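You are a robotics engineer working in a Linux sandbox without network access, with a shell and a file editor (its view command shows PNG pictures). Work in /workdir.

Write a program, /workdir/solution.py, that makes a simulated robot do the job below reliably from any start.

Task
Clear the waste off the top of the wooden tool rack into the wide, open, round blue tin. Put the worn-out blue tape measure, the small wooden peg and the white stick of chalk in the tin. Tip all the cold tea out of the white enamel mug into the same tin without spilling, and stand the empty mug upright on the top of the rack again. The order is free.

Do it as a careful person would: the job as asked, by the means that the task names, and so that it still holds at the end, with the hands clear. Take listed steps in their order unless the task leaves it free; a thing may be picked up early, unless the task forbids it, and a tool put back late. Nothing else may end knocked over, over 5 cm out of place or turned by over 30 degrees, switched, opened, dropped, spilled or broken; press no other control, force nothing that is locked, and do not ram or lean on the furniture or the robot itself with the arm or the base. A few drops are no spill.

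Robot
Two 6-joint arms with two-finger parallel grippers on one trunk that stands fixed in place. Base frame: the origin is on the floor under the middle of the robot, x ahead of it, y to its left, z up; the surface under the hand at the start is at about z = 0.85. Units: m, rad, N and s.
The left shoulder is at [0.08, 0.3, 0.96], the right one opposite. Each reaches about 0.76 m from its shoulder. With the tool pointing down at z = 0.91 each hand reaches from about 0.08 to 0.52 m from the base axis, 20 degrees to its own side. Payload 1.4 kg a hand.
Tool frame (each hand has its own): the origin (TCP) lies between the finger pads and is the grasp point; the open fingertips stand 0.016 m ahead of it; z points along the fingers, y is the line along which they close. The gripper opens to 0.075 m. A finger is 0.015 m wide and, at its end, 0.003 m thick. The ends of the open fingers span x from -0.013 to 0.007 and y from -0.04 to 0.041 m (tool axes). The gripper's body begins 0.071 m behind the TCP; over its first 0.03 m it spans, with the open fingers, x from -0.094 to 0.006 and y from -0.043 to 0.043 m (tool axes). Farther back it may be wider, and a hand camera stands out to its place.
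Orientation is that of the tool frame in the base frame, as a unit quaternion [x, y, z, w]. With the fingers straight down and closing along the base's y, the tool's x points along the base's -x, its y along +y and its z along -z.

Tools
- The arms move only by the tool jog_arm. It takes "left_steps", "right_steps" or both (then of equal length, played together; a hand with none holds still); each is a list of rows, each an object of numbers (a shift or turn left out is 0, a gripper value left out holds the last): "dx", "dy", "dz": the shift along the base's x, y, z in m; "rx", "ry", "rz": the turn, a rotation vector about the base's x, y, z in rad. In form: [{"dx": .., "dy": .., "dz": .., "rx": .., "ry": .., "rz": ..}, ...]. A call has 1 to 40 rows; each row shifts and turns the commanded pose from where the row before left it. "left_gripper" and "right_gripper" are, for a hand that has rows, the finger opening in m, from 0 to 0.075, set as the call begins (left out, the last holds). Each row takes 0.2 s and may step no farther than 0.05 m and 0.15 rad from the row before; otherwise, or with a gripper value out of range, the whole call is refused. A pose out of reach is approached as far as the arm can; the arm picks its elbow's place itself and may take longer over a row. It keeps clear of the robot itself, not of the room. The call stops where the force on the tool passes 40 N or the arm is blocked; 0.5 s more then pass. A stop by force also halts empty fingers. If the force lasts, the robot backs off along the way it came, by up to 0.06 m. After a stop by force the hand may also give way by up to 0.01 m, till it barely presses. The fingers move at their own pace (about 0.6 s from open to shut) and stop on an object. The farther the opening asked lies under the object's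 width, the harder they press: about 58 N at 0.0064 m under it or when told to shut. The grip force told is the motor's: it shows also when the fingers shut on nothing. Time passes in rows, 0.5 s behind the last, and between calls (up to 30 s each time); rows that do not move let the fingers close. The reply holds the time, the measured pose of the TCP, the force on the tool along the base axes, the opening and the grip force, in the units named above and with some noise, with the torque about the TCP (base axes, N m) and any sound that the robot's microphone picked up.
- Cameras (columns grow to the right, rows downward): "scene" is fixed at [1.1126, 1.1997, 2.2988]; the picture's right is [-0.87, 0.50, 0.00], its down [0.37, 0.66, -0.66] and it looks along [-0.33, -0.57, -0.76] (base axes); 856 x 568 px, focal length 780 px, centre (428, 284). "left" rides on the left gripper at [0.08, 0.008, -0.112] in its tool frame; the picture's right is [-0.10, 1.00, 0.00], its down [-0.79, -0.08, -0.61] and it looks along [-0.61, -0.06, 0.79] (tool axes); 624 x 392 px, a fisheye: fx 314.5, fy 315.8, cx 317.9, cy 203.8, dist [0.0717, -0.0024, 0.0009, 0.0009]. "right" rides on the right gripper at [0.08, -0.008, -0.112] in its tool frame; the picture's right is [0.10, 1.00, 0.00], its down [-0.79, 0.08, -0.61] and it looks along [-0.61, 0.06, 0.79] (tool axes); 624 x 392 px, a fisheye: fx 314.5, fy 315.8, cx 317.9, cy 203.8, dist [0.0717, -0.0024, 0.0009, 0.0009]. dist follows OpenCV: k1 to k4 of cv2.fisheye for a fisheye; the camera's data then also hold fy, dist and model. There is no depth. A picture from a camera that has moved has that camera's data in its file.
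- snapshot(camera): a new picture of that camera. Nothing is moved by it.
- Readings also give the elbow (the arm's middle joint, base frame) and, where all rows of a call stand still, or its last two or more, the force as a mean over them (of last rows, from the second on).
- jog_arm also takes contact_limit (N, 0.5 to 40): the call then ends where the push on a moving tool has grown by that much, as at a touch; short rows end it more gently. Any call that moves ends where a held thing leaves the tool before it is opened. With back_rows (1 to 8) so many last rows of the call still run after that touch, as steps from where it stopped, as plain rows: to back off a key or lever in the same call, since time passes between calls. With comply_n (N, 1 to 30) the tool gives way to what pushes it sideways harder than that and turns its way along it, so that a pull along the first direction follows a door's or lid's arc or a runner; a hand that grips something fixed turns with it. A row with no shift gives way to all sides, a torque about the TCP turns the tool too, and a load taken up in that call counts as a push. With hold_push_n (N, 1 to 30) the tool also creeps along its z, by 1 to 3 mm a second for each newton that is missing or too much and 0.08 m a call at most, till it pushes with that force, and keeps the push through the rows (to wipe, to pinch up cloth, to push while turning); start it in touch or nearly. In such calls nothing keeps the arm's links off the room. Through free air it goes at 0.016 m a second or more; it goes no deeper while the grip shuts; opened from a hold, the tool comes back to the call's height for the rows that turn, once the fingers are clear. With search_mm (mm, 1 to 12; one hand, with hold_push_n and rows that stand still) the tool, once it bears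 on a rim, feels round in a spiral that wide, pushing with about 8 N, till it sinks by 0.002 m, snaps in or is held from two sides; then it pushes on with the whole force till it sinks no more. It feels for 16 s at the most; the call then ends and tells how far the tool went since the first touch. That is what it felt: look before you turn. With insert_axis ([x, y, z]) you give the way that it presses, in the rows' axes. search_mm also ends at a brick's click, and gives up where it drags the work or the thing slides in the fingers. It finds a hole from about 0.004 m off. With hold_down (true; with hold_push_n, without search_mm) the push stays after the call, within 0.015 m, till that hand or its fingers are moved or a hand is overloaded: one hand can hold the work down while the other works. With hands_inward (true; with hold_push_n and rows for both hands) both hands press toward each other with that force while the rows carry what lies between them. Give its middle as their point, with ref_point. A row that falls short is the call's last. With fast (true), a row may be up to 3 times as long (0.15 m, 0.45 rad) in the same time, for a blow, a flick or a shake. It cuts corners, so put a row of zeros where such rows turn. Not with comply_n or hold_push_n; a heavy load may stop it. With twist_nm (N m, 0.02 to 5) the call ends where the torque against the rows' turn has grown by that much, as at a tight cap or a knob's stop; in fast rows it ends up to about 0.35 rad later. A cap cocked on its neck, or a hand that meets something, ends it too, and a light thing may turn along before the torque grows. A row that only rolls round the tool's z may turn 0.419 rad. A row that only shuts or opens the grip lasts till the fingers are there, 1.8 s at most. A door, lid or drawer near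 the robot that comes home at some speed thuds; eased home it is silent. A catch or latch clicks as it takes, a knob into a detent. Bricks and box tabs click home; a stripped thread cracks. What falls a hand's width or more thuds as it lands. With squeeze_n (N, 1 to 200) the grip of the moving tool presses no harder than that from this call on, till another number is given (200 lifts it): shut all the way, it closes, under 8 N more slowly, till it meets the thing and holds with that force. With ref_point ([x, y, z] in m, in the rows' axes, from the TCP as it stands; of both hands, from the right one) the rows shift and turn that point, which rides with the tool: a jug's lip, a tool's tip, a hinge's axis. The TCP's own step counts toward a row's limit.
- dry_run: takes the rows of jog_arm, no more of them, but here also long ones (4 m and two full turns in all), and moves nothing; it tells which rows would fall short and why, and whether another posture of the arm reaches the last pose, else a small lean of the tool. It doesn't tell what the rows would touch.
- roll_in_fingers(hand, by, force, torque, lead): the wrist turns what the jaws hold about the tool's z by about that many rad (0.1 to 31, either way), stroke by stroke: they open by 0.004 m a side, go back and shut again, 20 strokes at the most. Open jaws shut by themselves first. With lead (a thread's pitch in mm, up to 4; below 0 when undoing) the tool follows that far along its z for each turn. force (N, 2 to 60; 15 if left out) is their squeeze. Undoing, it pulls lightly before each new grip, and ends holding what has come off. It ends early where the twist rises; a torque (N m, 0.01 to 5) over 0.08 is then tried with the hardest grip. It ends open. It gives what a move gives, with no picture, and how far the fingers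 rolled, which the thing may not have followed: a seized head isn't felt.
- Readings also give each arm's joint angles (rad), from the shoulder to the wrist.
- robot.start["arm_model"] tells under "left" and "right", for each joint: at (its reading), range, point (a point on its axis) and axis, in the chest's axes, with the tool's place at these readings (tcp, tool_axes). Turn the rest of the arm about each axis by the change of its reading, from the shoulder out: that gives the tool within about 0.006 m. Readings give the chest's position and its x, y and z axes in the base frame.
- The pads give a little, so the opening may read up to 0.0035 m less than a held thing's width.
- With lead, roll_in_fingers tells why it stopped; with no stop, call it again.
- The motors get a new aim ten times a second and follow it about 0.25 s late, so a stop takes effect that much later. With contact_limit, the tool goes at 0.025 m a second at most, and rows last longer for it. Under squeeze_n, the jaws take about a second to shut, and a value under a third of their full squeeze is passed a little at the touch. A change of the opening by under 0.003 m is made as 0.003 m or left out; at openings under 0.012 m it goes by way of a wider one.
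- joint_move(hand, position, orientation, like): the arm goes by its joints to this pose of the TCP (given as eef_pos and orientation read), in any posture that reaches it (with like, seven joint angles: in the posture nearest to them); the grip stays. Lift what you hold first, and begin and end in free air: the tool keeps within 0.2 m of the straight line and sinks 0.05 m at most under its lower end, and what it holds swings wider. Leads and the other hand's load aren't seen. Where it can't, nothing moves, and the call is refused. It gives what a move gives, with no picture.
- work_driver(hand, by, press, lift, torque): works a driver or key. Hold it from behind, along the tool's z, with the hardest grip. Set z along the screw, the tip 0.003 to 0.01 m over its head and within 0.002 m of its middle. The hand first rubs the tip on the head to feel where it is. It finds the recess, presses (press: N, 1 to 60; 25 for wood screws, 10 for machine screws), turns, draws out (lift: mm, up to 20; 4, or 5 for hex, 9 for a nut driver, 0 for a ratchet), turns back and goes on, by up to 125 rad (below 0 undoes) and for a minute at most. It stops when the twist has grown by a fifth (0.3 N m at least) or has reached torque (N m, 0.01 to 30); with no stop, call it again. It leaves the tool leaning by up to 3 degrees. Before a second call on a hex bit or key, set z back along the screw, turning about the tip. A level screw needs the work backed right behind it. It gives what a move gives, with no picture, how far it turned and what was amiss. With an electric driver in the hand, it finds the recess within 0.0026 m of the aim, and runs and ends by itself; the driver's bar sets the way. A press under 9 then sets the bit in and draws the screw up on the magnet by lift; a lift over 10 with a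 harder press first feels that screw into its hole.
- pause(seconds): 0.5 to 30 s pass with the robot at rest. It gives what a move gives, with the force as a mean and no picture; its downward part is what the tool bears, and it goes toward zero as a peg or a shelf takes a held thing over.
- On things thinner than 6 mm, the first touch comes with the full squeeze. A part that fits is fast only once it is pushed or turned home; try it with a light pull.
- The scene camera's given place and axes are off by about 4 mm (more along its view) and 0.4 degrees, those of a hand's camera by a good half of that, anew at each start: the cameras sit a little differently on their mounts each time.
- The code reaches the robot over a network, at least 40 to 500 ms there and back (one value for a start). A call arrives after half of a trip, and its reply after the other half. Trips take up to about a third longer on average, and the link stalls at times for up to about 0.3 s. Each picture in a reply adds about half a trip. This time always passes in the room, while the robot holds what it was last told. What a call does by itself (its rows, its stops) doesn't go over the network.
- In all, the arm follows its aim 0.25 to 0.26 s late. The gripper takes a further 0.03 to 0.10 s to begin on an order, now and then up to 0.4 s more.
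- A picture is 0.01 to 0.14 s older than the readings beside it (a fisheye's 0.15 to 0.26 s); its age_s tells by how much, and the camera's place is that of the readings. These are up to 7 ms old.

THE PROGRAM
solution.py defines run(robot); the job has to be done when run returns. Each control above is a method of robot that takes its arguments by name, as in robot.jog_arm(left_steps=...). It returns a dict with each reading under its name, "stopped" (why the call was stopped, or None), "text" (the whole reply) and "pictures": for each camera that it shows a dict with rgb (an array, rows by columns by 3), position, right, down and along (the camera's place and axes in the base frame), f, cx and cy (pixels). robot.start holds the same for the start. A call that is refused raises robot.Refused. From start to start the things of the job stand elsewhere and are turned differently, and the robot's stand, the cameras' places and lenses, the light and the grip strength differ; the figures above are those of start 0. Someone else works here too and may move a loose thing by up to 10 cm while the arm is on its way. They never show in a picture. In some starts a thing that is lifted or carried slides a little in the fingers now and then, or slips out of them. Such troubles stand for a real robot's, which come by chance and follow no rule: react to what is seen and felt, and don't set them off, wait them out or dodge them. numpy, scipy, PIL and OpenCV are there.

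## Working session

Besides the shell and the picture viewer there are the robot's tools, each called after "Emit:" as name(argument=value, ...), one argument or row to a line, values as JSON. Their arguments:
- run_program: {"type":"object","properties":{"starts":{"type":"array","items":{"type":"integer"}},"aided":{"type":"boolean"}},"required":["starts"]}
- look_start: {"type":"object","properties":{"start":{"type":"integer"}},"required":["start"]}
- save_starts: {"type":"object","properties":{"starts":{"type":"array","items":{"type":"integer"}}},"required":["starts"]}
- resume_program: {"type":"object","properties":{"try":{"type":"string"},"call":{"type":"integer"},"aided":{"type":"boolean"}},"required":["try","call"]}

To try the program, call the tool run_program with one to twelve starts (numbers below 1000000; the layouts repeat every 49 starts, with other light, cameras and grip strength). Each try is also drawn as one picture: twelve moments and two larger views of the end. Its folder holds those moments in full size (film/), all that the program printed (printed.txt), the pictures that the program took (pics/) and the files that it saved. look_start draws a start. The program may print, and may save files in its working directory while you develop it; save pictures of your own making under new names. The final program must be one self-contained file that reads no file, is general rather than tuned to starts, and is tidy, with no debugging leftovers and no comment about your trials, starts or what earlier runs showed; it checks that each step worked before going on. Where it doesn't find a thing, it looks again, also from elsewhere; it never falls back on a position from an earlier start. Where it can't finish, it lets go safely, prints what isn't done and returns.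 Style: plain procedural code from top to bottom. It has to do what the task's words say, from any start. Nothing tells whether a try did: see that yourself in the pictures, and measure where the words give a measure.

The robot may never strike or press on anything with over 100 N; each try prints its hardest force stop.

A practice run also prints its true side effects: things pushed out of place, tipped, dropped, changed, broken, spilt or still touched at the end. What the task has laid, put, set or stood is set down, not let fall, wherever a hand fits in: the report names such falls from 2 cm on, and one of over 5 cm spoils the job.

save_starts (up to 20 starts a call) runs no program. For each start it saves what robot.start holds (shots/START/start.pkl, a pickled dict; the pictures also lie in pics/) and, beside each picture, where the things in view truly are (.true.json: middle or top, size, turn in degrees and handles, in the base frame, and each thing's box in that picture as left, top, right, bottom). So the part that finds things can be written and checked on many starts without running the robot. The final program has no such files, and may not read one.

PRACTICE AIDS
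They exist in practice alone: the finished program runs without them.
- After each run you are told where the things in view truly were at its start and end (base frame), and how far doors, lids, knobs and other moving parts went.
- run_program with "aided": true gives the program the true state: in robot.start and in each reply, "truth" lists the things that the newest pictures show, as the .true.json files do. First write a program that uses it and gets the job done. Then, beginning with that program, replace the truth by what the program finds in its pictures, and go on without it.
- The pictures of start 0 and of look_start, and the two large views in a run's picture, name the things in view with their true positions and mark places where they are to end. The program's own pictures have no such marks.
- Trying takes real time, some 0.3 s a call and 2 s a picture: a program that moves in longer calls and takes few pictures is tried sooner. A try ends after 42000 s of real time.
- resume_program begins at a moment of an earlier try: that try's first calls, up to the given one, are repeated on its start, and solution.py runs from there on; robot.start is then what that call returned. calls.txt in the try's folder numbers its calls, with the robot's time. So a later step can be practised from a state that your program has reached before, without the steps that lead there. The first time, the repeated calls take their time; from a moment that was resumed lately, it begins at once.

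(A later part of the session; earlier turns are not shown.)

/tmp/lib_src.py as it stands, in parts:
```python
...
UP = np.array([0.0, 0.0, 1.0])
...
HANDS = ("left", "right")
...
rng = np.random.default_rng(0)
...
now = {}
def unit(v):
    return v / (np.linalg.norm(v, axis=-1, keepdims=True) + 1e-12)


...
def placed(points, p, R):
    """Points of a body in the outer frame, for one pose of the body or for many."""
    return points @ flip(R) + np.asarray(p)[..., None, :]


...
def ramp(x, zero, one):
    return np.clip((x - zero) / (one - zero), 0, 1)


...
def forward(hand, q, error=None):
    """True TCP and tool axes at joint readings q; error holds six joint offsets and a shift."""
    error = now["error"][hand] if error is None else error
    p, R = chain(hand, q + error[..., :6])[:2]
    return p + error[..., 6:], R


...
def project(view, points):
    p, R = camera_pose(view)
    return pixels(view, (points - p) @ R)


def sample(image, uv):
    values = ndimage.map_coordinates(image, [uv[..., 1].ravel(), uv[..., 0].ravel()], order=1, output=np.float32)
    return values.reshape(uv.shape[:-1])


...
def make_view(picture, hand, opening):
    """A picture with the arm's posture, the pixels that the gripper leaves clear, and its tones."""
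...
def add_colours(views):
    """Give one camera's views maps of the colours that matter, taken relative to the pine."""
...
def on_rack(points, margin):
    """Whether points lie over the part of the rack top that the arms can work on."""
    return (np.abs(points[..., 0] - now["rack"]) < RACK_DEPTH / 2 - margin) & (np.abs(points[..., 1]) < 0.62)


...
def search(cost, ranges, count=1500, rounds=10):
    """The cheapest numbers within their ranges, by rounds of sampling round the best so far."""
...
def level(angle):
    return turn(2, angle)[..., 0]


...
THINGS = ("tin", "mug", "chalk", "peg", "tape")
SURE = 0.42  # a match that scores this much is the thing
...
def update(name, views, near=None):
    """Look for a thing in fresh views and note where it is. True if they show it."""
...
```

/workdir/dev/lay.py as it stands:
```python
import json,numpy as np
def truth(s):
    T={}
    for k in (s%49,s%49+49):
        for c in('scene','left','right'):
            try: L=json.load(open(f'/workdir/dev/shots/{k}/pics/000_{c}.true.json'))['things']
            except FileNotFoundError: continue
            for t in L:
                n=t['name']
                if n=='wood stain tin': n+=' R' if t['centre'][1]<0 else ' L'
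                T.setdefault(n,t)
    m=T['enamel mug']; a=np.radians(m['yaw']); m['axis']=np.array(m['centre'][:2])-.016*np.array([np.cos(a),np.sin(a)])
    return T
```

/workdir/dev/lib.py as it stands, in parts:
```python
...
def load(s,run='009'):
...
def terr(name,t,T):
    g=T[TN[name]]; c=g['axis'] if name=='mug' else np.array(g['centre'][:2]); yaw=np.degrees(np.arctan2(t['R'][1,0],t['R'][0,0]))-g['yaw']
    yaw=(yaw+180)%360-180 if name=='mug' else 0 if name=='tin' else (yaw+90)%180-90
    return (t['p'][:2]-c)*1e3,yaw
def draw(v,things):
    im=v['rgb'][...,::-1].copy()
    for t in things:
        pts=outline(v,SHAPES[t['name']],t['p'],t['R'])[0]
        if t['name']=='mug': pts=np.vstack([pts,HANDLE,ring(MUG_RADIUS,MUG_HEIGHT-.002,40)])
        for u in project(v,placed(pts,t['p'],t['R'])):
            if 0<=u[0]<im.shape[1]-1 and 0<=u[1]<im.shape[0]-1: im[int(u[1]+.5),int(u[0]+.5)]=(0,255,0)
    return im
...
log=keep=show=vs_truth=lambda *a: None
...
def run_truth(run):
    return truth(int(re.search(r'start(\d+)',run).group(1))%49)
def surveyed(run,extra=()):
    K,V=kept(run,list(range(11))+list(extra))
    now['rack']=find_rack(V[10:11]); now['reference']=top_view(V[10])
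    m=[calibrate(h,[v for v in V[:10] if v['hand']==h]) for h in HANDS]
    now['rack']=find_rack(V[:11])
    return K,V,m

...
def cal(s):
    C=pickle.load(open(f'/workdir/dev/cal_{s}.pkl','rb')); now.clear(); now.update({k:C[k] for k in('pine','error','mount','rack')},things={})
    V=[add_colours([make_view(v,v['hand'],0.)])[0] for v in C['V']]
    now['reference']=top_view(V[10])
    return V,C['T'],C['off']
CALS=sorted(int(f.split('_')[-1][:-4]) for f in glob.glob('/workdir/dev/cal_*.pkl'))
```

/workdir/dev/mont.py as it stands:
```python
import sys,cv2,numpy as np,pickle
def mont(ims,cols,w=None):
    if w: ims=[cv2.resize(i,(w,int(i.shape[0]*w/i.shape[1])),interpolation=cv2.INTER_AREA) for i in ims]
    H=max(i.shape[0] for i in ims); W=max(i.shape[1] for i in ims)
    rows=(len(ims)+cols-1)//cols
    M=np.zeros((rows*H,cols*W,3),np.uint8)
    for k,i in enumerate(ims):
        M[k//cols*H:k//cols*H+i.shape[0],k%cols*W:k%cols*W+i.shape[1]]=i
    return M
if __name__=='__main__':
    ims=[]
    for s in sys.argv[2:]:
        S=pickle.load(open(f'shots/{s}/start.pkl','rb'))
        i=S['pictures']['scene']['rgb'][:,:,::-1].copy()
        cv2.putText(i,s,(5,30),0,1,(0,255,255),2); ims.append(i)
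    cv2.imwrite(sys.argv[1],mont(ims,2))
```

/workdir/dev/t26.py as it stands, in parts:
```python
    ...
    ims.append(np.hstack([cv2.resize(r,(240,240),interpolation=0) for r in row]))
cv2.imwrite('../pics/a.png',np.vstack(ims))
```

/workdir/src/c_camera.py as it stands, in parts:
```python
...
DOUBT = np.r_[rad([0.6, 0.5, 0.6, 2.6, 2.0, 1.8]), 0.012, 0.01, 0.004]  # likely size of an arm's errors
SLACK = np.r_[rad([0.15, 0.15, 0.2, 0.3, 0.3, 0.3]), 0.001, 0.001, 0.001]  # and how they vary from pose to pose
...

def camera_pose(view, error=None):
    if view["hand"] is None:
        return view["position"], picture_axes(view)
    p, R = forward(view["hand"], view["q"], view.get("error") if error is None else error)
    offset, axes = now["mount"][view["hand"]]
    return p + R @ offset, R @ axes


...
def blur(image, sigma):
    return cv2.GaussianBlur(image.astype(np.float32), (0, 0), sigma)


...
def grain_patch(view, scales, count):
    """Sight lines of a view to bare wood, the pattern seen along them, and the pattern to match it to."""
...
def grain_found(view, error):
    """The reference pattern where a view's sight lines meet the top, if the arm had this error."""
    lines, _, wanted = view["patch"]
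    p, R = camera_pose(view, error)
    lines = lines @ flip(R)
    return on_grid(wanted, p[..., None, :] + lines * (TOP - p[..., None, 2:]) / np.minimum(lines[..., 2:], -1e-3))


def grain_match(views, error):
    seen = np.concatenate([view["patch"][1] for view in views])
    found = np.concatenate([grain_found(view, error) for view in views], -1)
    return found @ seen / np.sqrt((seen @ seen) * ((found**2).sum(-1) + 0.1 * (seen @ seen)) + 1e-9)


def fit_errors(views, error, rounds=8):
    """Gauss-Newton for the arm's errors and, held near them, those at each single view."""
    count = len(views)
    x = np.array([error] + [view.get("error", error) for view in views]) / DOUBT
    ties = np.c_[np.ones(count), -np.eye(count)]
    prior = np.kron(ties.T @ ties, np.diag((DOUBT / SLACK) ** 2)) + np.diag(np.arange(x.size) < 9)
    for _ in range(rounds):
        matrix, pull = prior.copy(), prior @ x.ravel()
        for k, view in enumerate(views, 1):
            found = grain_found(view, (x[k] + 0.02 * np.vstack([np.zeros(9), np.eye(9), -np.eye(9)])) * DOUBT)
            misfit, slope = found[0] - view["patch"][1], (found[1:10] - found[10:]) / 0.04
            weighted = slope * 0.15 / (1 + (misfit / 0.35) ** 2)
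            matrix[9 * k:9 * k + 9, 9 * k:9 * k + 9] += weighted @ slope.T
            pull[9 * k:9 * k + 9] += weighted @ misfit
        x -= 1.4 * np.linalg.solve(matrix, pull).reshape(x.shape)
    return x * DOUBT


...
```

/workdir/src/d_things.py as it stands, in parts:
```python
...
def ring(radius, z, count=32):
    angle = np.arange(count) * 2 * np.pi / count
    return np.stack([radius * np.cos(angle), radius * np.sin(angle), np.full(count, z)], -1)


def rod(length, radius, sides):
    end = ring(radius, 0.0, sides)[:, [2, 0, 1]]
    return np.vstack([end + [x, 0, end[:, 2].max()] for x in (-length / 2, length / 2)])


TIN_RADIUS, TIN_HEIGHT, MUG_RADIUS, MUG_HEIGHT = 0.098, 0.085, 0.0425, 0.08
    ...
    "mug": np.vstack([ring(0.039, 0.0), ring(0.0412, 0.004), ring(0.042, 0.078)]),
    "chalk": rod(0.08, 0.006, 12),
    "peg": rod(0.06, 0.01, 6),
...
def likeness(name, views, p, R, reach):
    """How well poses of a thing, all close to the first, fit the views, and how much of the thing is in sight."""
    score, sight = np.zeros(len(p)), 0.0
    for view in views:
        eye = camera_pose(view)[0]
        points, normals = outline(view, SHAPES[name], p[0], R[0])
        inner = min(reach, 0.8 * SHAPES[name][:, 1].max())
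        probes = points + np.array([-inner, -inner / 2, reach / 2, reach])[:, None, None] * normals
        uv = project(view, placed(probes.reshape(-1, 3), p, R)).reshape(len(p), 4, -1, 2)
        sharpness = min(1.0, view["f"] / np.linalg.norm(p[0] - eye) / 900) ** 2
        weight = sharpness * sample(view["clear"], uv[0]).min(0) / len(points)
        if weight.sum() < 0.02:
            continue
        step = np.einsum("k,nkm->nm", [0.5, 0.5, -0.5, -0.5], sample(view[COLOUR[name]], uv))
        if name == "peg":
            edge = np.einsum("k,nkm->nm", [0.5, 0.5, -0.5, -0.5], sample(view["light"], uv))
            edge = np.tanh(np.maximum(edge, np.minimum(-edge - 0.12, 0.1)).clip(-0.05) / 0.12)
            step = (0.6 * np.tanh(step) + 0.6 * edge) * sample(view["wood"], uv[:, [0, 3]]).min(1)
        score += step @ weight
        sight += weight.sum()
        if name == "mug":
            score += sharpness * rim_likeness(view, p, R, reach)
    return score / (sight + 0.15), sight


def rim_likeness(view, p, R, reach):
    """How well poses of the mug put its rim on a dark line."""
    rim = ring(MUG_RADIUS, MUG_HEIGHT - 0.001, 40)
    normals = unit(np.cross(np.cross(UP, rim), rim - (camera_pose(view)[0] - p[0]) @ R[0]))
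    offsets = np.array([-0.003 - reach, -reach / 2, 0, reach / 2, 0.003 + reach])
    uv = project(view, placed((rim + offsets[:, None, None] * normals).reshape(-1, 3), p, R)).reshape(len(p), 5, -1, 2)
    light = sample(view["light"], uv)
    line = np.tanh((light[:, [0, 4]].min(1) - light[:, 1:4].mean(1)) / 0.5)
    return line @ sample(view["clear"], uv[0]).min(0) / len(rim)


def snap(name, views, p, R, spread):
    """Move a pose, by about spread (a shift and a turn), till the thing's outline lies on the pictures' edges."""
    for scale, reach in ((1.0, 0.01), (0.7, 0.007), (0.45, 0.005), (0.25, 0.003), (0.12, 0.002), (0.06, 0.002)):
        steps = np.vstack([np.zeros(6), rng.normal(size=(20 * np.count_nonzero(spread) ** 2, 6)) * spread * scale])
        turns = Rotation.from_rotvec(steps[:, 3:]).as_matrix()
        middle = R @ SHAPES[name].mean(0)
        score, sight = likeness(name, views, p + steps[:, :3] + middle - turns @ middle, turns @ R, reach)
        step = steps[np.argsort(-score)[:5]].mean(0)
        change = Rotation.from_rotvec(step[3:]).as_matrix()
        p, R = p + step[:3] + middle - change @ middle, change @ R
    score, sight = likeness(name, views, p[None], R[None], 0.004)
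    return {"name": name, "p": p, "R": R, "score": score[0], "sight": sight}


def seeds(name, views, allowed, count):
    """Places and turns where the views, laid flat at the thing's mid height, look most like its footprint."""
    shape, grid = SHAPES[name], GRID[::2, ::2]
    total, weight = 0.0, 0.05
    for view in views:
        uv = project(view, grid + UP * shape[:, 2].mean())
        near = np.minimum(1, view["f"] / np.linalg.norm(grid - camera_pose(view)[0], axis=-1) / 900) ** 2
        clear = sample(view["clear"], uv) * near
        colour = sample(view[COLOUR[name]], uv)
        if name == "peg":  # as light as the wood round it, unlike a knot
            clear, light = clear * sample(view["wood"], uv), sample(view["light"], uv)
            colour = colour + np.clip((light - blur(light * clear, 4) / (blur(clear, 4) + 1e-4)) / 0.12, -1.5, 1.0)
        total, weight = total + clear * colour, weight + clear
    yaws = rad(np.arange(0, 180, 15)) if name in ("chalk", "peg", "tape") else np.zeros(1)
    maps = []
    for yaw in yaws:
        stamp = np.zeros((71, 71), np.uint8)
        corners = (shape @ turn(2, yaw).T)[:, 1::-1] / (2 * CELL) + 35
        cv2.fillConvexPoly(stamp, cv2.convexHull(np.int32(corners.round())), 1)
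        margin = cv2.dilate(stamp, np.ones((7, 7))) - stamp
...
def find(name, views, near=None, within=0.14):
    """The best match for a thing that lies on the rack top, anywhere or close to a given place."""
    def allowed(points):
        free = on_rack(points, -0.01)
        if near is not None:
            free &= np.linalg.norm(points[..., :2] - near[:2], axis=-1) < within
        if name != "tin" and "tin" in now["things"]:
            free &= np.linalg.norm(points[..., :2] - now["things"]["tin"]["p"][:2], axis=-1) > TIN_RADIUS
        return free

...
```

```bash
cd /workdir; python - <<'E'
p='src/c_camera.py'; s=open(p).read()
a=s.index('def fit_errors')
s=s[:a]+'''def fit_errors(views, error, usual, doubt):
    """Gauss-Newton for the arm's errors, held near the usual ones, and for those at each single view."""
    count = len(views)
    x = (np.array([error] + [view["error"] for view in views]) - usual) / DOUBT
    ties = np.c_[np.ones(count), -np.eye(count)]
    prior = np.kron(ties.T @ ties, np.diag((DOUBT / SLACK) ** 2))
    prior[:9, :9] += np.diag((DOUBT / doubt) ** 2)
    probes = 0.02 * np.vstack([np.zeros(9), np.eye(9), -np.eye(9)])
    for _ in range(8):
        matrix, pull = prior.copy(), prior @ x.ravel()
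        for k, view in enumerate(views, 1):
            found = grain_found(view, usual + (x[k] + probes) * DOUBT)
            misfit, slope = found[0] - view["patch"][1], (found[1:10] - found[10:]) / 0.04
            weighted = slope * 0.15 / (1 + (misfit / 0.35) ** 2)
            matrix[9 * k:9 * k + 9, 9 * k:9 * k + 9] += weighted @ slope.T
            pull[9 * k:9 * k + 9] += weighted @ misfit
        x -= 1.4 * np.linalg.solve(matrix, pull).reshape(x.shape)
    return usual + x * DOUBT


def calibrate(views, usual, doubt):
    """An arm's errors from its views, and how well the grain then matches, from 0 to 1."""
    for view in views:
        view["error"] = usual
        view["patch"] = grain_patch(view, (3, 12), 3500 // len(views))
    if sum(len(view["patch"][1]) for view in views) < 200:
        return usual, 0.0
    trials = usual + rng.normal(size=(800 * len(views), 9)) * doubt
    for spread in (0.3, 0.15, 0.0):
        best = trials[np.argsort(-grain_match(views, trials))[:20]]
        trials = np.vstack([best] + [best + rng.normal(size=best.shape) * doubt * spread for _ in range(60)])
    errors = [best[0]] * (len(views) + 1)
    for scales in ((2.5, 10), (1.5, 7), (1.0, 5)):
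        for view, error in zip(views, errors[1:]):
            view["error"] = error
            view["patch"] = grain_patch(view, scales, 6000)
        errors = fit_errors(views, errors[0], usual, doubt)
    for view, error in zip(views, errors[1:]):
        view["error"] = error
    return errors[0], np.mean([grain_match([view], view["error"]) for view in views])
'''
s=s.replace('''def camera_pose(view, error=None):''','''def camera_pose(view, error=None):''')
open(p,'w').write(s)
p='src/d_things.py'; s=open(p).read()
s=s.replace('''    total, weight = 0.0, 0.05
''','''    total, weight = 0.0, 0.4 if name == "peg" else 0.05
''').replace("colour = colour + np.clip((light - blur(light * clear, 4) / (blur(clear, 4) + 1e-4)) / 0.12, -1.5, 1.0)","colour = colour + np.clip((light - blur(light * clear, 4) / (blur(clear, 4) + 1e-4)) / 0.48, -0.75, 0.25)")
open(p,'w').write(s)
p='dev/lib.py'; s=open(p).read()
s=s.replace("    m=[calibrate(h,[v for v in V[:10] if v['hand']==h]) for h in HANDS]\n","    m=calib(V)\n")
s+='''
def calib(V):
    m=[]
    for h in HANDS:
        now['error'][h],x=calibrate([v for v in V[:10] if v['hand']==h],np.zeros(9),DOUBT); m.append(x)
    return m
def loglines(run): return open(f'/workdir/runs/{run}/log.txt').read().split('\\n')
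def pics_before(run,pat):
    out=[];last=None
    for l in loglines(run):
        if ' picture ' in l: last=int(l.split()[2])
        elif re.search(pat,l): out.append(last)
    return out
RUNS=['010_start1']+['011_start%d'%s for s in (98,100,107,116,120,123,125)]
'''
open(p,'w').write(s)
E
cd dev; cat > t29.py <<'E'
# local calibration on hover views: does the thing land where the survey put it?
from lib import *
for run in sys.argv[1:]:
    idx={n:pics_before(run,'update %s 1 '%n)[:2] for n in ('chalk','peg','tape','mug')}
    K,V,m=surveyed(run,sum(idx.values(),[]))
    for n in THINGS:
        t=find(n,V[:11]); now['things'][n]=t
    o=[]
    for n in ('chalk','peg','tape','mug'):
      for i in idx[n][:1]:
        v=V[i]; h=v['hand']; t0=now['things'][n]; sp=np.array([.008,.008,0,0,0,.1*(n!='mug')])
        a=snap(n,[v],t0['p'],t0['R'],sp); c=time.time()
        e,mm=calibrate([v],now['error'][h],3*SLACK); c=time.time()-c
        b=snap(n,[v],t0['p'],t0['R'],sp)
        o.append('%s%s %s %.2f -> m%.2f n%d %s %.2f dz%.0f'%(n,h[0],((a['p']-t0['p'])[:2]*1e3).round().astype(int),a['score'],mm,len(v['patch'][1]),((b['p']-t0['p'])[:2]*1e3).round().astype(int),b['score'],1e3*(forward(h,v['q'],v['error'])[0]-forward(h,v['q'])[0])[2]))
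    print(run[-3:],np.round(m,2).tolist(),'%.1fs'%c,'\n   '+'\n   '.join(o),flush=True)
E
export OMP_NUM_THREADS=1; python t29.py 010_start1 011_start{98,100,107} > /tmp/a.txt & python t29.py 011_start{116,120,123,125} > /tmp/b.txt; wait; cat /tmp/a.txt /tmp/b.txt
```

```text
rt1 [0.79, 0.72] 0.3s 
   chalkl [ 0 -5] 0.87 -> m0.86 n2718 [ 0 -1] 0.87 dz-2
   pegl [3 3] 0.57 -> m0.61 n2603 [-1  2] 0.56 dz-0
   taper [ 7 -3] 0.68 -> m0.58 n4068 [6 2] 0.66 dz-1
   mugl [ 6 -8] 0.63 -> m0.90 n810 [ 1 -3] 0.98 dz-2
t98 [0.82, 0.81] 0.1s 
   chalkl [ 2 -2] 0.87 -> m0.72 n4640 [ 0 -1] 0.87 dz-1
   pegl [ 2 -2] 0.70 -> m0.67 n3622 [ 2 -1] 0.69 dz-1
   tapel [  6 -20] 0.62 -> m0.82 n2076 [ 1 -6] 0.66 dz-4
   mugl [ 7 -7] 1.03 -> m0.00 n126 [ 7 -8] 1.03 dz0
100 [0.64, 0.69] 0.1s 
   chalkr [ 2 11] 0.86 -> m0.57 n3604 [0 1] 0.87 dz-3
   pegr [ 5 17] 0.59 -> m0.43 n1474 [0 0] 0.58 dz-5
   taper [12  5] 0.63 -> m0.85 n1130 [5 4] 0.72 dz-3
   mugl [6 2] 0.32 -> m0.00 n13 [6 2] 0.31 dz0
107 [0.63, 0.79] 0.3s 
   chalkr [ 3 11] 0.82 -> m0.76 n2688 [0 1] 0.86 dz-6
   pegl [ 2 -4] 0.69 -> m0.61 n2638 [-1  0] 0.67 dz-2
   taper [  3 -13] 0.62 -> m0.73 n1753 [ 4 -6] 0.60 dz-2
   mugl [ 8 -2] 0.70 -> m0.58 n646 [ 0 -4] 0.82 dz-3
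116 [0.74, 0.7] 0.3s 
   chalkl [-1 -3] 0.87 -> m0.70 n746 [ 0 -1] 0.87 dz-1
   pegl [-2 -2] 0.61 -> m0.50 n1946 [ 0 -3] 0.61 dz-0
   taper [ 9 14] 0.51 -> m0.83 n2740 [0 2] 0.67 dz-4
   mugl [ 1 -3] 0.82 -> m0.89 n466 [-1 -1] 0.88 dz-1
120 [0.84, 0.84] 0.4s 
   chalkr [2 4] 0.85 -> m0.89 n3937 [0 0] 0.85 dz-3
   pegl [ 1 -1] 0.69 -> m0.81 n6000 [2 0] 0.68 dz-2
   taper [-2  0] 0.68 -> m0.74 n1953 [0 1] 0.67 dz0
   mugl [-6 -3] 0.76 -> m0.91 n1577 [-5 -2] 0.81 dz0
123 [0.74, 0.77] 0.1s 
   chalkl [ 2 -2] 0.87 -> m0.77 n5053 [0 0] 0.87 dz-1
   pegl [-4  0] 0.72 -> m0.58 n4610 [-4 -4] 0.71 dz-2
   taper [7 3] 0.68 -> m0.84 n3011 [1 5] 0.68 dz-2
   mugl [-5 -2] -0.19 -> m0.00 n0 [-34  13] -0.59 dz0
125 [0.74, 0.76] 0.4s 
   chalkr [-8  5] 0.82 -> m0.70 n2687 [-1 -2] 0.83 dz-4
   pegl [  0 -11] 0.71 -> m0.69 n4942 [-1 -1] 0.72 dz-4
   taper [-2  2] 0.57 -> m0.85 n4808 [0 2] 0.61 dz-1
   mugr [-3 -2] 0.51 -> m0.38 n1296 [-4 -2] 0.73 dz-2
```

```bash
cd /workdir/dev; cat > t30.py <<'E'
from lib import *
D=[]
for run in RUNS:
    idx=pics_before(run,'update mug 1 ')
    K,V,m=surveyed(run,idx); T=run_truth(run); last=None
    for i in idx:
        v=V[i]
        if last is not None and np.abs(last-v['q']).max()<.04: continue
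        last=v['q']; h=v['hand']; e,mm=calibrate([v],now['error'][h],3*SLACK)
        if mm<.35: v['error']=now['error'][h]
        v.pop('patch',None)
        D.append(dict(run=run,i=i,v={k:v[k] for k in v if k in('rgb','position','right','down','along','f','fy','cx','cy','dist','hand','error','q','opening')},mug=v['things']['mug'],pine=now['pine'],mount=now['mount'],error=now['error'],m=mm))
pickle.dump(D,open('mughover.pkl','wb')); print(len(D))
E
python t30.py; cat > t31.py <<'E'
from lib import *
D=pickle.load(open('mughover.pkl','rb')); ims=[]
for d in D:
    now.update(pine=d['pine'],mount=d['mount'],error=d['error'])
    v=add_colours([make_view(d['v'],d['v']['hand'],d['v']['opening'])])[0]
    t=snap('mug',[v],d['mug']['p'],d['mug']['R'],np.array([.008,.008,.004,0,0,0]))
    far=[snap('mug',[v],d['mug']['p']+r*level(a),d['mug']['R'],np.array([.008,.008,.004,0,0,0])) for r in (.04,.08) for a in (0,1.5,3,4.5)]
    far=[f['score'] for f in far if np.linalg.norm(f['p']-t['p'])>.012]
    print(d['run'][-3:],d['i'],'m%.1f'%d['m'],((t['p']-d['mug']['p'])*1e3).round().astype(int),'%.2f / %.2f'%(t['score'],max(far)))
    im=draw(v,[t])[::-1,::-1][130:,50:520].copy(); cv2.putText(im,'%s %d %.2f'%(d['run'][-3:],d['i'],t['score']),(5,20),0,.6,(0,0,255),2); ims.append((t['score'],im))
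ims=[i for s,i in sorted(ims,key=lambda x:x[0])][:9]
cv2.imwrite('../pics/a.png',np.vstack([np.hstack(ims[i:i+3]) for i in (0,3,6)]))
E
python t31.py
```

```text
51
rt1 19 m0.9 [ 0 -2  1] 1.02 / 0.36
rt1 22 m0.9 [-6  0  1] 1.17 / 0.30
t98 26 m0.0 [-1 -3  2] 1.08 / 0.35
100 53 m0.0 [-11  -4 -12] 0.49 / 0.58
100 56 m0.0 [4 1 0] 0.49 / 0.67
100 59 m0.0 [-18   0 -13] 0.57 / 0.58
107 31 m0.5 [-1 -5  0] 0.82 / 0.45
107 38 m0.0 [-4  5  5] 0.56 / 0.53
107 41 m0.0 [-5  1  5] 0.81 / 0.64
107 49 m0.8 [-4  0  2] 0.91 / 0.80
107 52 m0.9 [-3 -2  2] 0.80 / 0.76
107 55 m0.9 [-1 -2  2] 1.15 / 0.75
107 73 m0.0 [-1 -3  5] 1.08 / 0.44
107 76 m0.9 [ 2 -4  0] 1.17 / 0.61
107 79 m0.9 [-7 -1  2] 1.07 / 0.45
107 82 m0.9 [-6 -4  2] 0.97 / 0.56
107 87 m0.9 [-1 -1  1] 1.34 / 0.43
107 90 m0.9 [-1 -3  1] 1.21 / 0.68
107 93 m0.9 [-1 -2  1] 1.17 / 0.87
107 96 m0.8 [-7  2  2] 0.75 / 0.34
107 101 m0.6 [-4 -1  2] 0.80 / 0.77
107 104 m0.9 [ 1 -4  1] 1.15 / 1.03
107 107 m0.9 [-1 -3  1] 1.29 / 0.59
107 110 m0.8 [-3  0  1] 1.04 / 0.93
116 19 m0.9 [-4 -1  1] 0.91 / 0.69
120 28 m0.9 [-5 -2  0] 0.81 / 0.49
120 35 m0.9 [-2 -3  0] 1.32 / 0.49
123 19 m0.0 [-10   4  -8] 0.73 / 0.98
123 22 m0.0 [-11   2  -7] 0.74 / 0.90
123 25 m0.0 [-8  1 -8] 0.72 / 0.83
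123 28 m0.0 [-11   2  -9] 0.66 / 0.96
123 33 m0.0 [  1 -10 -10] 0.53 / 1.00
123 36 m0.0 [-13   2  -7] 0.66 / 0.83
123 39 m0.0 [-2  1 -8] 0.42 / 0.83
123 42 m0.0 [-10   1  -8] 0.71 / 0.81
123 47 m0.0 [-7  2 -8] 0.71 / 0.87
123 50 m0.0 [-12  -8  -8] 0.67 / 0.88
123 53 m0.0 [-2  0 -8] 0.62 / 0.85
123 56 m0.0 [-13   2  -8] 0.73 / 0.92
123 65 m0.0 [-10   2  -8] 0.76 / 0.86
123 68 m0.0 [-8  1 -8] 0.75 / 0.92
123 71 m0.0 [-13 -11  -8] 0.76 / 0.89
123 74 m0.0 [-4  0 -6] 0.31 / 0.77
123 79 m0.0 [-9  1 -8] 0.71 / 0.93
123 82 m0.0 [  1   3 -11] 0.42 / 0.87
123 88 m0.0 [ 5 -6 -9] 0.27 / 0.70
123 93 m0.0 [-7  2 -9] 0.48 / 0.79
123 96 m0.0 [-15 -10  -8] 0.78 / 0.94
123 99 m0.0 [-12   1  -6] 0.51 / 0.83
123 102 m0.0 [-12   3  -8] 0.65 / 0.87
125 25 m0.4 [-3 -5  2] 0.88 / 0.51
```

View /workdir/pics/a.png

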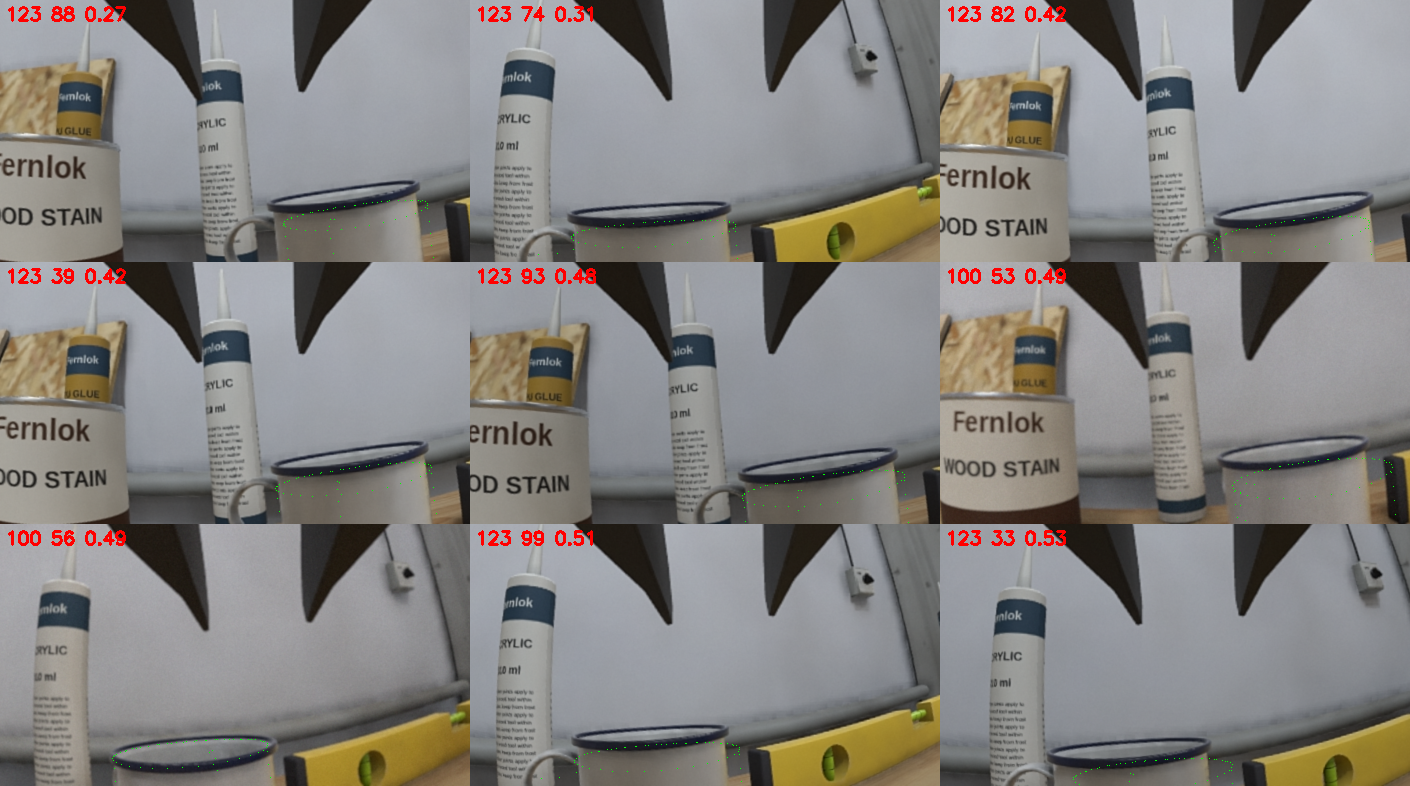

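```bash
cd /workdir; python - <<'E'
p='src/d_things.py'; s=open(p).read()
a=s.index('def rim_likeness'); b=s.index('def snap')
s=s[:a]+'''def rim_likeness(view, p, R, reach):
    """How well poses of the mug put its rim on a dark line that ends where the rim does."""
    rim = ring(MUG_RADIUS, MUG_HEIGHT - 0.001, 40)
    eye = (camera_pose(view)[0] - p[0]) @ R[0]
    normals = unit(np.cross(np.cross(UP, rim), rim - eye))
    ends = unit(np.cross(UP, eye)) * [[1], [-1]]
    rim = np.vstack([rim, np.repeat(MUG_RADIUS * ends + rim.mean(0), 4, 0)])
    normals = np.vstack([normals * np.sign((normals * (rim[:40] - rim.mean(0))).sum(1))[:, None], np.repeat(ends, 4, 0)])
    offsets = np.array([-0.012 - reach, -0.003 - reach, -reach / 2, 0, reach / 2, 0.003, 0.003 + reach])
    uv = project(view, placed((rim + offsets[:, None, None] * normals).reshape(-1, 3), p, R))
    light = sample(view["light"], uv).reshape(len(p), len(offsets), -1)
    round_it = np.minimum(light[:, :2].max(1), light[:, 5:].mean(1))
    line = np.tanh((round_it - (light[:, 2:5].min(1) + light[:, 3]) / 2) / 0.6)
    return line @ sample(view["clear"], uv[0]).reshape(len(offsets), -1).min(0) / len(rim)


'''+s[b:]
s=s.replace('''    score, sight = np.zeros(len(p)), 0.0
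    for view in views:
''','''    if name == "rim":
        return rim_likeness(views[0], p, R, reach), 1.0
    score, sight = np.zeros(len(p)), 0.0
    for view in views:
''')
s=s.replace('''    "chalk": rod(''','''    "rim": ring(MUG_RADIUS, MUG_HEIGHT),
    "chalk": rod(''')
open(p,'w').write(s)
E
cd dev; sed -i "s/snap('mug'/snap('rim'/g; s/im=draw(v,\[t\])/im=draw(v,[dict(t,name='mug')])/" t31.py; sed -i "s/    print(d\['run'\].*/    print(d['run'][-3:],d['i'],((t['p']-d['mug']['p'])*1e3).round().astype(int),'%.2f\/%.2f'%(t['score'],max(far)),end=' | ')/" t31.py; python t31.py
```

```text
rt1 19 [-6  1  3] 0.79/0.30 | rt1 22 [-10   2   2] 0.75/0.30 | t98 26 [-3  0  3] 0.61/0.33 | 100 53 [4 3 0] 0.61/0.45 | 100 56 [-9  5  2] 0.51/0.41 | 100 59 [ 0 -1  0] 0.61/0.45 | 107 31 [-5 -4  1] 0.70/0.54 | 107 38 [-5  7  5] 0.52/0.38 | 107 41 [-1  1  4] 0.51/0.24 | 107 49 [-6  1  2] 0.69/0.31 | 107 52 [-3 -2  1] 0.60/0.34 | 107 55 [-4 -1  2] 0.60/0.40 | 107 73 [-3 -3  5] 0.56/0.40 | 107 76 [-8 -1  3] 0.69/0.42 | 107 79 [-13  -1   3] 0.73/0.51 | 107 82 [-13  -2   4] 0.69/0.46 | 107 87 [-4 -1  2] 0.73/0.50 | 107 90 [-4 -2  1] 0.70/0.35 | 107 93 [-4 -1  2] 0.64/0.42 | 107 96 [-12   3   4] 0.55/0.33 | 107 101 [-5 -1  2] 0.70/0.31 | 107 104 [-4 -1  2] 0.59/0.37 | 107 107 [-4 -2  1] 0.73/0.36 | 107 110 [-5  0  1] 0.68/0.34 | 116 19 [-11   3   3] 0.60/0.47 | 120 28 [-5 -2  0] 0.70/0.22 | 120 35 [-2 -5  1] 0.78/0.44 | 123 19 [3 3 2] 0.74/0.41 | 123 22 [1 1 3] 0.74/0.45 | 123 25 [2 0 2] 0.77/0.44 | 123 28 [2 0 2] 0.70/0.42 | 123 33 [3 2 2] 0.73/0.41 | 123 36 [2 1 2] 0.72/0.47 | 123 39 [2 1 2] 0.76/0.47 | 123 42 [0 1 2] 0.77/0.43 | 123 47 [3 1 2] 0.70/0.43 | 123 50 [1 1 2] 0.63/0.44 | 123 53 [2 1 2] 0.74/0.42 | 123 56 [2 0 2] 0.74/0.43 | 123 65 [2 2 2] 0.77/0.40 | 123 68 [1 0 2] 0.75/0.44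 | 123 71 [3 0 2] 0.73/0.43 | 123 74 [2 0 3] 0.76/0.59 | 123 79 [3 1 2] 0.75/0.41 | 123 82 [0 1 2] 0.72/0.40 | 123 88 [2 2 2] 0.74/0.46 | 123 93 [3 1 2] 0.73/0.44 | 123 96 [3 2 2] 0.75/0.40 | 123 99 [3 0 2] 0.70/0.48 | 123 102 [2 1 2] 0.73/0.41 | 125 25 [-7 -9  4] 0.65/0.34 | 
```

View /workdir/pics/a.png

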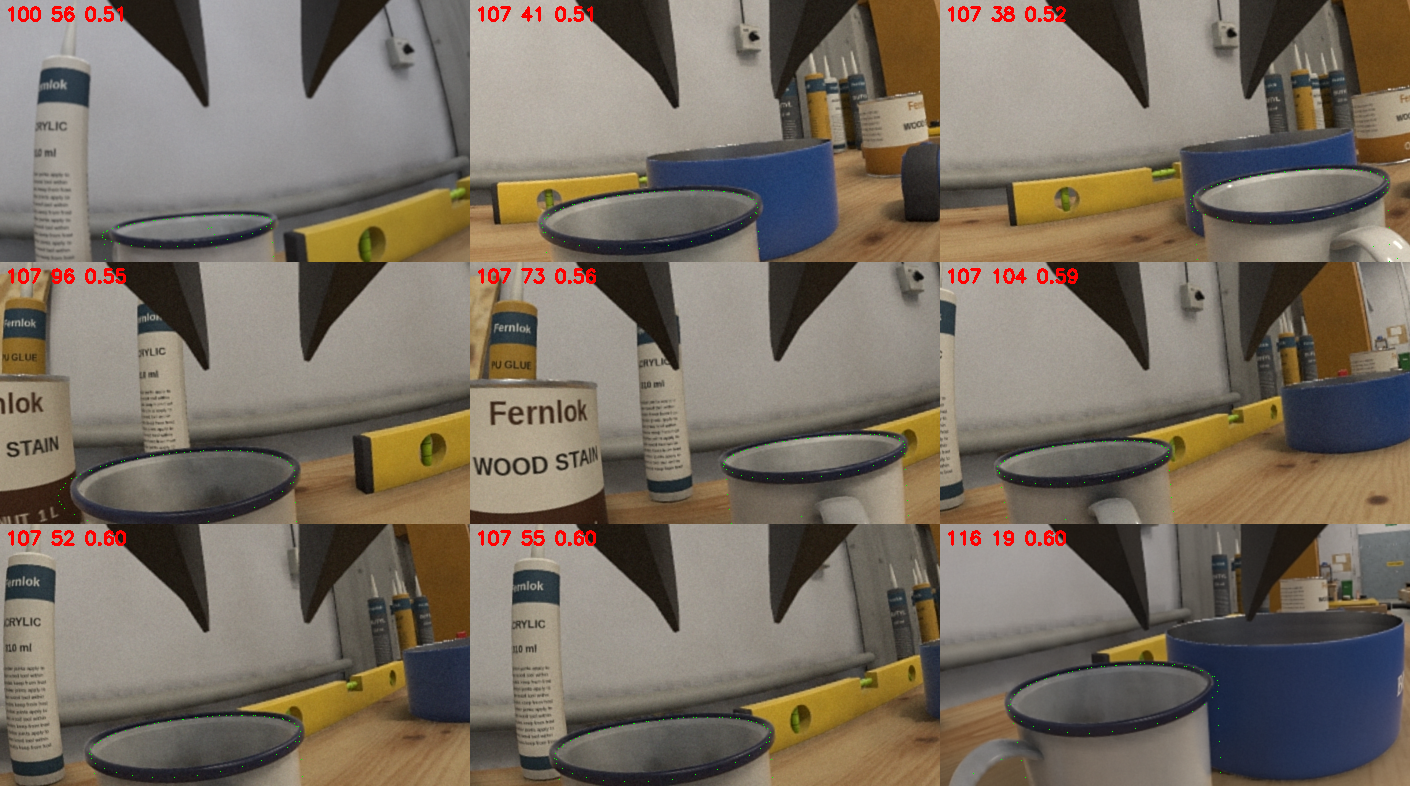

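```bash
cd /workdir/dev; cat > t32.py <<'E'
from lib import *
import lib
D=pickle.load(open('mughover.pkl','rb')); D=D[:30]+D[30::4]
def make(a,b,dark,scale):
  def rim_likeness(view, p, R, reach):
    rim = ring(MUG_RADIUS, MUG_HEIGHT - 0.001, 40)
    eye = (camera_pose(view)[0] - p[0]) @ R[0]
    normals = unit(np.cross(np.cross(UP, rim), rim - eye))
    ends = unit(np.cross(UP, eye)) * [[1], [-1]]
    rim = np.vstack([rim, np.repeat(MUG_RADIUS * ends + rim.mean(0), 4, 0)])
    normals = np.vstack([normals * np.sign((normals * (rim[:40] - rim.mean(0))).sum(1))[:, None], np.repeat(ends, 4, 0)])
    offsets = np.array([-0.002 - reach*scale, -reach / 2*scale, 0, reach / 2*scale, 0.002 + reach*scale])
    uv = project(view, placed((rim + offsets[:, None, None] * normals).reshape(-1, 3), p, R))
    light = sample(view["light"], uv).reshape(len(p), len(offsets), -1)
    bead=(light[:,1:4].min(1)+light[:,2])/2
    sides=np.tanh((light[:,[0,4]]-bead[:,None])/.6)
    line=a*sides.min(1)+b*sides.mean(1)
    if dark: line=np.minimum(line,line*ramp(bead,-.5,-1.1))
    return line @ sample(view["clear"], uv[0]).reshape(len(offsets), -1).min(0) / len(rim)
  return rim_likeness
VV=[]
for d in D:
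    now.update(pine=d['pine'],mount=d['mount'],error=d['error'])
    VV.append(add_colours([make_view(d['v'],d['v']['hand'],d['v']['opening'])])[0])
for var in eval(sys.argv[1]):
    lib.rim_likeness=make(*var); E=[];S=[];F=[]
    for d,v in zip(D,VV):
        now.update(pine=d['pine'],mount=d['mount'],error=d['error']); sp=np.array([.008,.008,.004,0,0,0])
        t=snap('rim',[v],d['mug']['p'],d['mug']['R'],sp)
        far=[snap('rim',[v],d['mug']['p']+r*level(a),d['mug']['R'],sp) for r in (.04,.08) for a in (0,1.5,3,4.5)]
        F.append(max(f['score'] for f in far if np.linalg.norm(f['p']-t['p'])>.015)); S.append(t['score']); E.append(t['p']-d['mug']['p'])
    E=np.array(E)*1e3; S=np.array(S); F=np.array(F)
    print(var,'err mean',E.mean(0),'std',E.std(0),'max',abs(E).max(0),'true',np.percentile(S,[0,10,50]).round(2).tolist(),'false',np.percentile(F,[50,90,100]).round(2).tolist(),'margin %.2f'%(S-F).min(),flush=True)
E
export OMP_NUM_THREADS=1; python t32.py "[(.5,.5,0,1),(0,1,0,1),(1,0,0,1),(.5,.5,0,.6)]" > /tmp/a.txt & python t32.py "[(.5,.5,1,1),(0,1,1,1),(0,1,1,.6),(.5,.5,1,.6)]"; wait; cat /tmp/a.txt
```

```text
(0.5, 0.5, 1, 1) err mean [-3.4 -1.   0.5] std [5.9 2.6 3.8] max [17.3  7.6 10. ] true [0.14, 0.22, 0.49] false [0.26, 0.34, 0.37] margin -0.14
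(0, 1, 1, 1) err mean [-2.3 -1.5  0.4] std [6.9 3.4 4.4] max [16.6 13.6 14.9] true [0.22, 0.26, 0.52] false [0.29, 0.38, 0.44] margin -0.12
(0, 1, 1, 0.6) err mean [-3.3 -0.7  2.2] std [5.  2.7 1.2] max [11.4 12.4  5.8] true [0.27, 0.39, 0.53] false [0.28, 0.35, 0.4] margin -0.05
(0.5, 0.5, 1, 0.6) err mean [-3.4 -0.5  2.2] std [4.9 3.  1.3] max [12.2 12.3  5.7] true [0.24, 0.33, 0.5] false [0.21, 0.29, 0.38] margin -0.04
(0.5, 0.5, 0, 1) err mean [-3.2 -0.6  0.9] std [6.3 3.2 3.5] max [15.9  8.8  9.8] true [0.28, 0.42, 0.66] false [0.36, 0.47, 0.55] margin -0.15
(0, 1, 0, 1) err mean [-1.5 -1.4  1.6] std [7.4 2.7 2.2] max [18.7  9.1  8.9] true [0.34, 0.61, 0.73] false [0.44, 0.62, 0.68] margin -0.26
(1, 0, 0, 1) err mean [-4.2 -1.3 -0.1] std [6.3 3.4 4.4] max [19.4 13.2 10. ] true [0.03, 0.22, 0.62] false [0.29, 0.43, 0.5] margin -0.34
(0.5, 0.5, 0, 0.6) err mean [-2.3 -0.7  2. ] std [5.8 2.8 1.3] max [12.5  9.8  5.3] true [0.55, 0.58, 0.66] false [0.32, 0.47, 0.52] margin 0.09
```

```bash
cd /workdir; python - <<'E'
p='src/d_things.py'; s=open(p).read()
a=s.index('def rim_likeness'); b=s.index('def snap')
s=s[:a]+'''def rim_likeness(view, p, R, reach):
    """How well poses of the mug put its rim on a dark line that ends where the rim does."""
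    rim = ring(MUG_RADIUS, 0.0, 40)
    eye = (camera_pose(view)[0] - p[0]) @ R[0] - (MUG_HEIGHT - 0.001) * UP
    ends = np.repeat(unit(np.cross(UP, eye)) * [[1], [-1]], 4, 0)
    normals = np.vstack([unit(np.cross(np.cross(UP, rim), rim - eye)), ends])
    offsets = np.array([-0.002, 0, 0, 0, 0.002]) + reach * np.linspace(-0.6, 0.6, 5)
    probes = np.vstack([rim, MUG_RADIUS * ends]) + (MUG_HEIGHT - 0.001) * UP + offsets[:, None, None] * normals
    uv = project(view, placed(probes.reshape(-1, 3), p, R)).reshape(len(p), 5, -1, 2)
    light = sample(view["light"], uv)
    steps = np.tanh((light[:, [0, 4]] - (light[:, 1:4].min(1) + light[:, 2])[:, None] / 2) / 0.6)
    return (steps.min(1) + steps.mean(1)) / 2 @ sample(view["clear"], uv[0]).min(0) / len(normals)


'''+s[b:]
s=s.replace('''        free = on_rack(points, -0.01)
''','''        free = on_rack(points, -0.01) & (points[..., 0] < now["rack"] + 0.22)
''')
open(p,'w').write(s)
E
cd dev; cat > t25.py <<'E'
from lib import *
for s in CALS[int(sys.argv[1])::2]:
    V,T,off=cal(s); o=[]
    for n in THINGS:
        t=find(n,V[:11])
        if t['score']>SURE: now['things'][n]=t
        e,y=terr(n,t,T); e=e-off*1e3; o.append('%s %.2f/%.2f (%d,%d,%d)%s'%(t['name'],t['score'],now['runners'],*e,y,'' if np.abs(e).max()<15 else '!!!'))
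    # scene alone
    t=now['things'].get('mug'); a=find('mug',V[10:],t['p']); b=find('tin',V[10:],now['things']['tin']['p']); r=now['runners']
    print(s,' '.join(o),'| scene mug %.2f tin %.2f/%.2f'%(a['score'],b['score'],r),flush=True)
E
export OMP_NUM_THREADS=1; python t25.py 0 > /tmp/a.txt & python t25.py 1; wait; cat /tmp/a.txt
```

```text
2 tin 0.81/0.03 (0,-2,0) mug 0.74/0.07 (3,1,0) chalk 0.91/0.24 (0,0,0) peg 0.64/0.29 (1,0,-1) tape 0.53/0.24 (3,-3,-2) | scene mug 0.63 tin 0.63/0.00
7 tin 0.84/0.05 (0,0,0) mug 0.96/0.16 (0,0,2) chalk 0.85/0.27 (0,0,0) peg 0.65/0.38 (0,0,0) tape 0.60/0.25 (0,0,2) | scene mug 0.41 tin 0.42/0.00
21 tin 0.86/0.05 (0,0,0) mug 0.98/0.12 (0,2,1) chalk 0.89/0.27 (0,0,0) peg 0.66/0.27 (-1,0,0) tape 0.57/0.38 (2,0,-2) | scene mug 0.32 tin 0.45/0.00
25 tin 0.84/0.03 (0,0,0) mug 0.64/0.11 (0,1,-3) chalk 0.86/0.24 (0,0,0) peg 0.62/0.31 (0,0,0) tape 0.51/0.19 (0,0,-4) | scene mug 0.62 tin 0.58/0.00
37 tin 0.86/0.02 (-1,0,0) mug 0.87/0.11 (1,0,4) chalk 0.85/0.23 (0,0,0) peg 0.61/0.30 (0,0,0) tape 0.55/0.28 (-2,0,9) | scene mug 0.34 tin 0.36/0.00
98 tin 0.79/0.07 (0,1,0) mug 0.71/0.11 (0,0,0) chalk 0.91/0.19 (0,0,0) peg 0.54/0.29 (0,0,2) tape 0.66/0.34 (2,1,0) | scene mug 0.21 tin 0.50/0.00
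107 tin 0.80/0.08 (0,-1,0) mug 0.80/0.14 (2,1,0) chalk 0.92/0.25 (0,0,0) peg 0.60/0.30 (1,0,0) tape 0.54/0.28 (0,-1,1) | scene mug 0.48 tin 0.47/0.09
120 tin 0.86/0.06 (0,0,0) mug 0.91/0.10 (1,2,2) chalk 0.86/0.23 (0,0,0) peg 0.54/0.28 (-2,0,0) tape 0.57/0.23 (3,-2,-3) | scene mug 0.29 tin 0.50/0.00
125 tin 0.78/0.11 (0,-5,0) mug 0.75/0.14 (4,-1,0) chalk 0.83/0.27 (0,0,0) peg 0.56/0.41 (0,0,0) tape 0.55/0.37 (3,-7,11) | scene mug 0.46 tin 0.48/0.00
1 tin 0.84/0.11 (0,-1,0) mug 0.94/0.10 (0,1,0) chalk 0.90/0.27 (0,0,0) peg 0.58/0.31 (0,0,0) tape 0.61/0.32 (1,-1,-3) | scene mug 0.57 tin 0.62/0.00
5 tin 0.89/0.10 (-1,0,0) mug 1.01/0.15 (1,0,0) chalk 0.90/0.24 (0,0,0) peg 0.62/0.33 (0,1,0) tape 0.58/0.35 (0,-2,-1) | scene mug 0.21 tin 0.41/0.00
12 tin 0.70/0.11 (0,-1,0) mug 0.79/0.16 (3,0,-2) chalk 0.87/0.19 (0,0,0) peg 0.69/0.28 (2,1,0) tape 0.52/0.22 (-5,0,0) | scene mug 0.50 tin 0.36/0.06
22 tin 0.85/0.06 (-1,-1,0) mug 0.87/0.10 (1,1,2) chalk 0.89/0.25 (0,0,0) peg 0.49/0.28 (0,0,0) tape 0.56/0.21 (0,-2,-4) | scene mug 0.30 tin 0.51/0.00
33 tin 0.73/0.07 (-3,1,0) mug 1.09/0.10 (-1,1,2) chalk 0.93/0.22 (0,0,0) peg 0.68/0.28 (0,0,0) tape 0.65/0.39 (-2,2,2) | scene mug 0.38 tin 0.40/0.07
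48 tin 0.83/0.15 (0,0,0) mug 0.83/0.15 (0,1,1) chalk 0.70/0.23 (0,0,0) peg 0.74/0.34 (-1,1,0) tape 0.58/0.23 (1,0,0) | scene mug 0.47 tin 0.36/0.04
100 tin 0.83/0.08 (-2,0,0) mug 0.73/0.09 (0,-1,0) chalk 0.88/0.18 (0,0,0) peg 0.63/0.28 (0,0,-1) tape 0.45/0.25 (-3,1,-1) | scene mug 0.47 tin 0.46/0.00
116 tin 0.80/0.09 (0,-2,0) mug 0.79/0.16 (1,0,0) chalk 0.90/0.21 (0,0,0) peg 0.56/0.29 (1,1,1) tape 0.60/0.23 (0,-3,-3) | scene mug 0.34 tin 0.40/0.00
123 tin 0.85/0.04 (-1,0,0) mug 0.68/0.11 (0,0,-3) chalk 0.89/0.18 (0,0,0) peg 0.67/0.30 (0,0,0) tape 0.57/0.20 (-1,-2,0) | scene mug 0.55 tin 0.62/0.00
131 tin 0.70/0.12 (1,-1,0) mug 0.90/0.10 (2,0,2) chalk 0.94/0.24 (0,0,0) peg 0.71/0.29 (0,1,0) tape 0.62/0.37 (1,-2,2) | scene mug 0.39 tin 0.38/0.00
```

```bash
cd /workdir/dev; cat > t33.py <<'E'
from lib import *
def frac(v,p):
    disc=np.vstack([ring(r,MUG_HEIGHT,int(r*1000)) for r in (.007,.014,.021,.028,.034)])
    eye=camera_pose(v)[0]; uv=project(v,p+disc); c=sample(v['clear'],uv)
    d=p+disc-eye; el=np.degrees(np.arcsin(-unit(d)[:,2].mean()))
    return '%s%.2f/%.1f/%d'%((v['hand'] or 's')[0],(c@(sample(v['cool'],uv)<.35))/(c.sum()+1e-6),c.mean(),el) if c.mean()>.4 else ''
for run in ('010_start1','011_start98','011_start100','011_start116','011_start120','011_start125'):
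    last=pics_before(run,' tea ')[-1]; idx=list(range(last-1,last+6))
    K,V,m=surveyed(run,idx); t=find('mug',V[:11])
    print(run[-3:],'full ',*[frac(v,t['p']) for v in V[:11]])
    W=[v for v in V[last-1:last+6] if v is not None]
    for v in W:
        if v['hand'] and calibrate([v],now['error'][v['hand']],3*SLACK)[1]<.35: v['error']=now['error'][v['hand']]
    t=find('mug',W[:2],V[last]['things']['mug']['p']); print('    empty %.2f'%t['score'],*[frac(v,t['p']) for v in W])
E
python t33.py
```

```text
rt1 full  l0.00/1.0/24 l0.00/0.9/24 l0.00/0.9/32 l0.00/1.0/30 l0.12/1.0/42   r0.00/0.6/29 r0.00/1.0/19  s0.26/1.0/48
    empty 1.15 l0.00/0.8/38 l0.00/0.9/38  s0.01/1.0/48 l0.00/1.0/19 r0.00/1.0/14
t98 full     l0.00/1.0/27 l0.14/1.0/39   r0.00/1.0/22 r0.00/1.0/17  s0.81/1.0/75
    empty 1.21 l0.00/1.0/34 l0.00/1.0/34    l0.00/1.0/25 
100 full  l0.00/0.6/20 l0.00/1.0/20   l0.00/1.0/31 r0.00/1.0/15 r0.00/0.9/18 r0.00/1.0/25 r0.00/1.0/18  s0.47/1.0/57
    empty 1.02 l0.00/1.0/30 l0.00/1.0/31 r0.03/1.0/7   r0.03/1.0/6 
116 full  l0.00/0.7/27  l0.00/1.0/33 l0.02/1.0/34 l0.28/1.0/50    r0.00/1.0/19  s0.00/1.0/34
    empty 1.06 l0.00/0.9/39 l0.00/0.9/39    r0.00/1.0/5 s0.00/1.0/34
120 full  l0.00/1.0/24 l0.00/1.0/25 l0.01/0.8/34 l0.00/0.6/31 l0.17/0.7/41   r0.00/0.7/31 r0.00/1.0/20  s0.65/1.0/65
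    empty 1.24 r0.00/1.0/35 r0.00/1.0/36  s0.00/1.0/60 l0.00/1.0/20 
125 full  l0.00/1.0/24 l0.00/1.0/27 l0.14/0.8/43 l0.02/1.0/32    r0.12/1.0/39 r0.00/1.0/24  s0.13/1.0/38
    empty 1.03 r0.00/1.0/33 r0.00/1.0/35  s0.00/1.0/39 l0.00/1.0/19 
```

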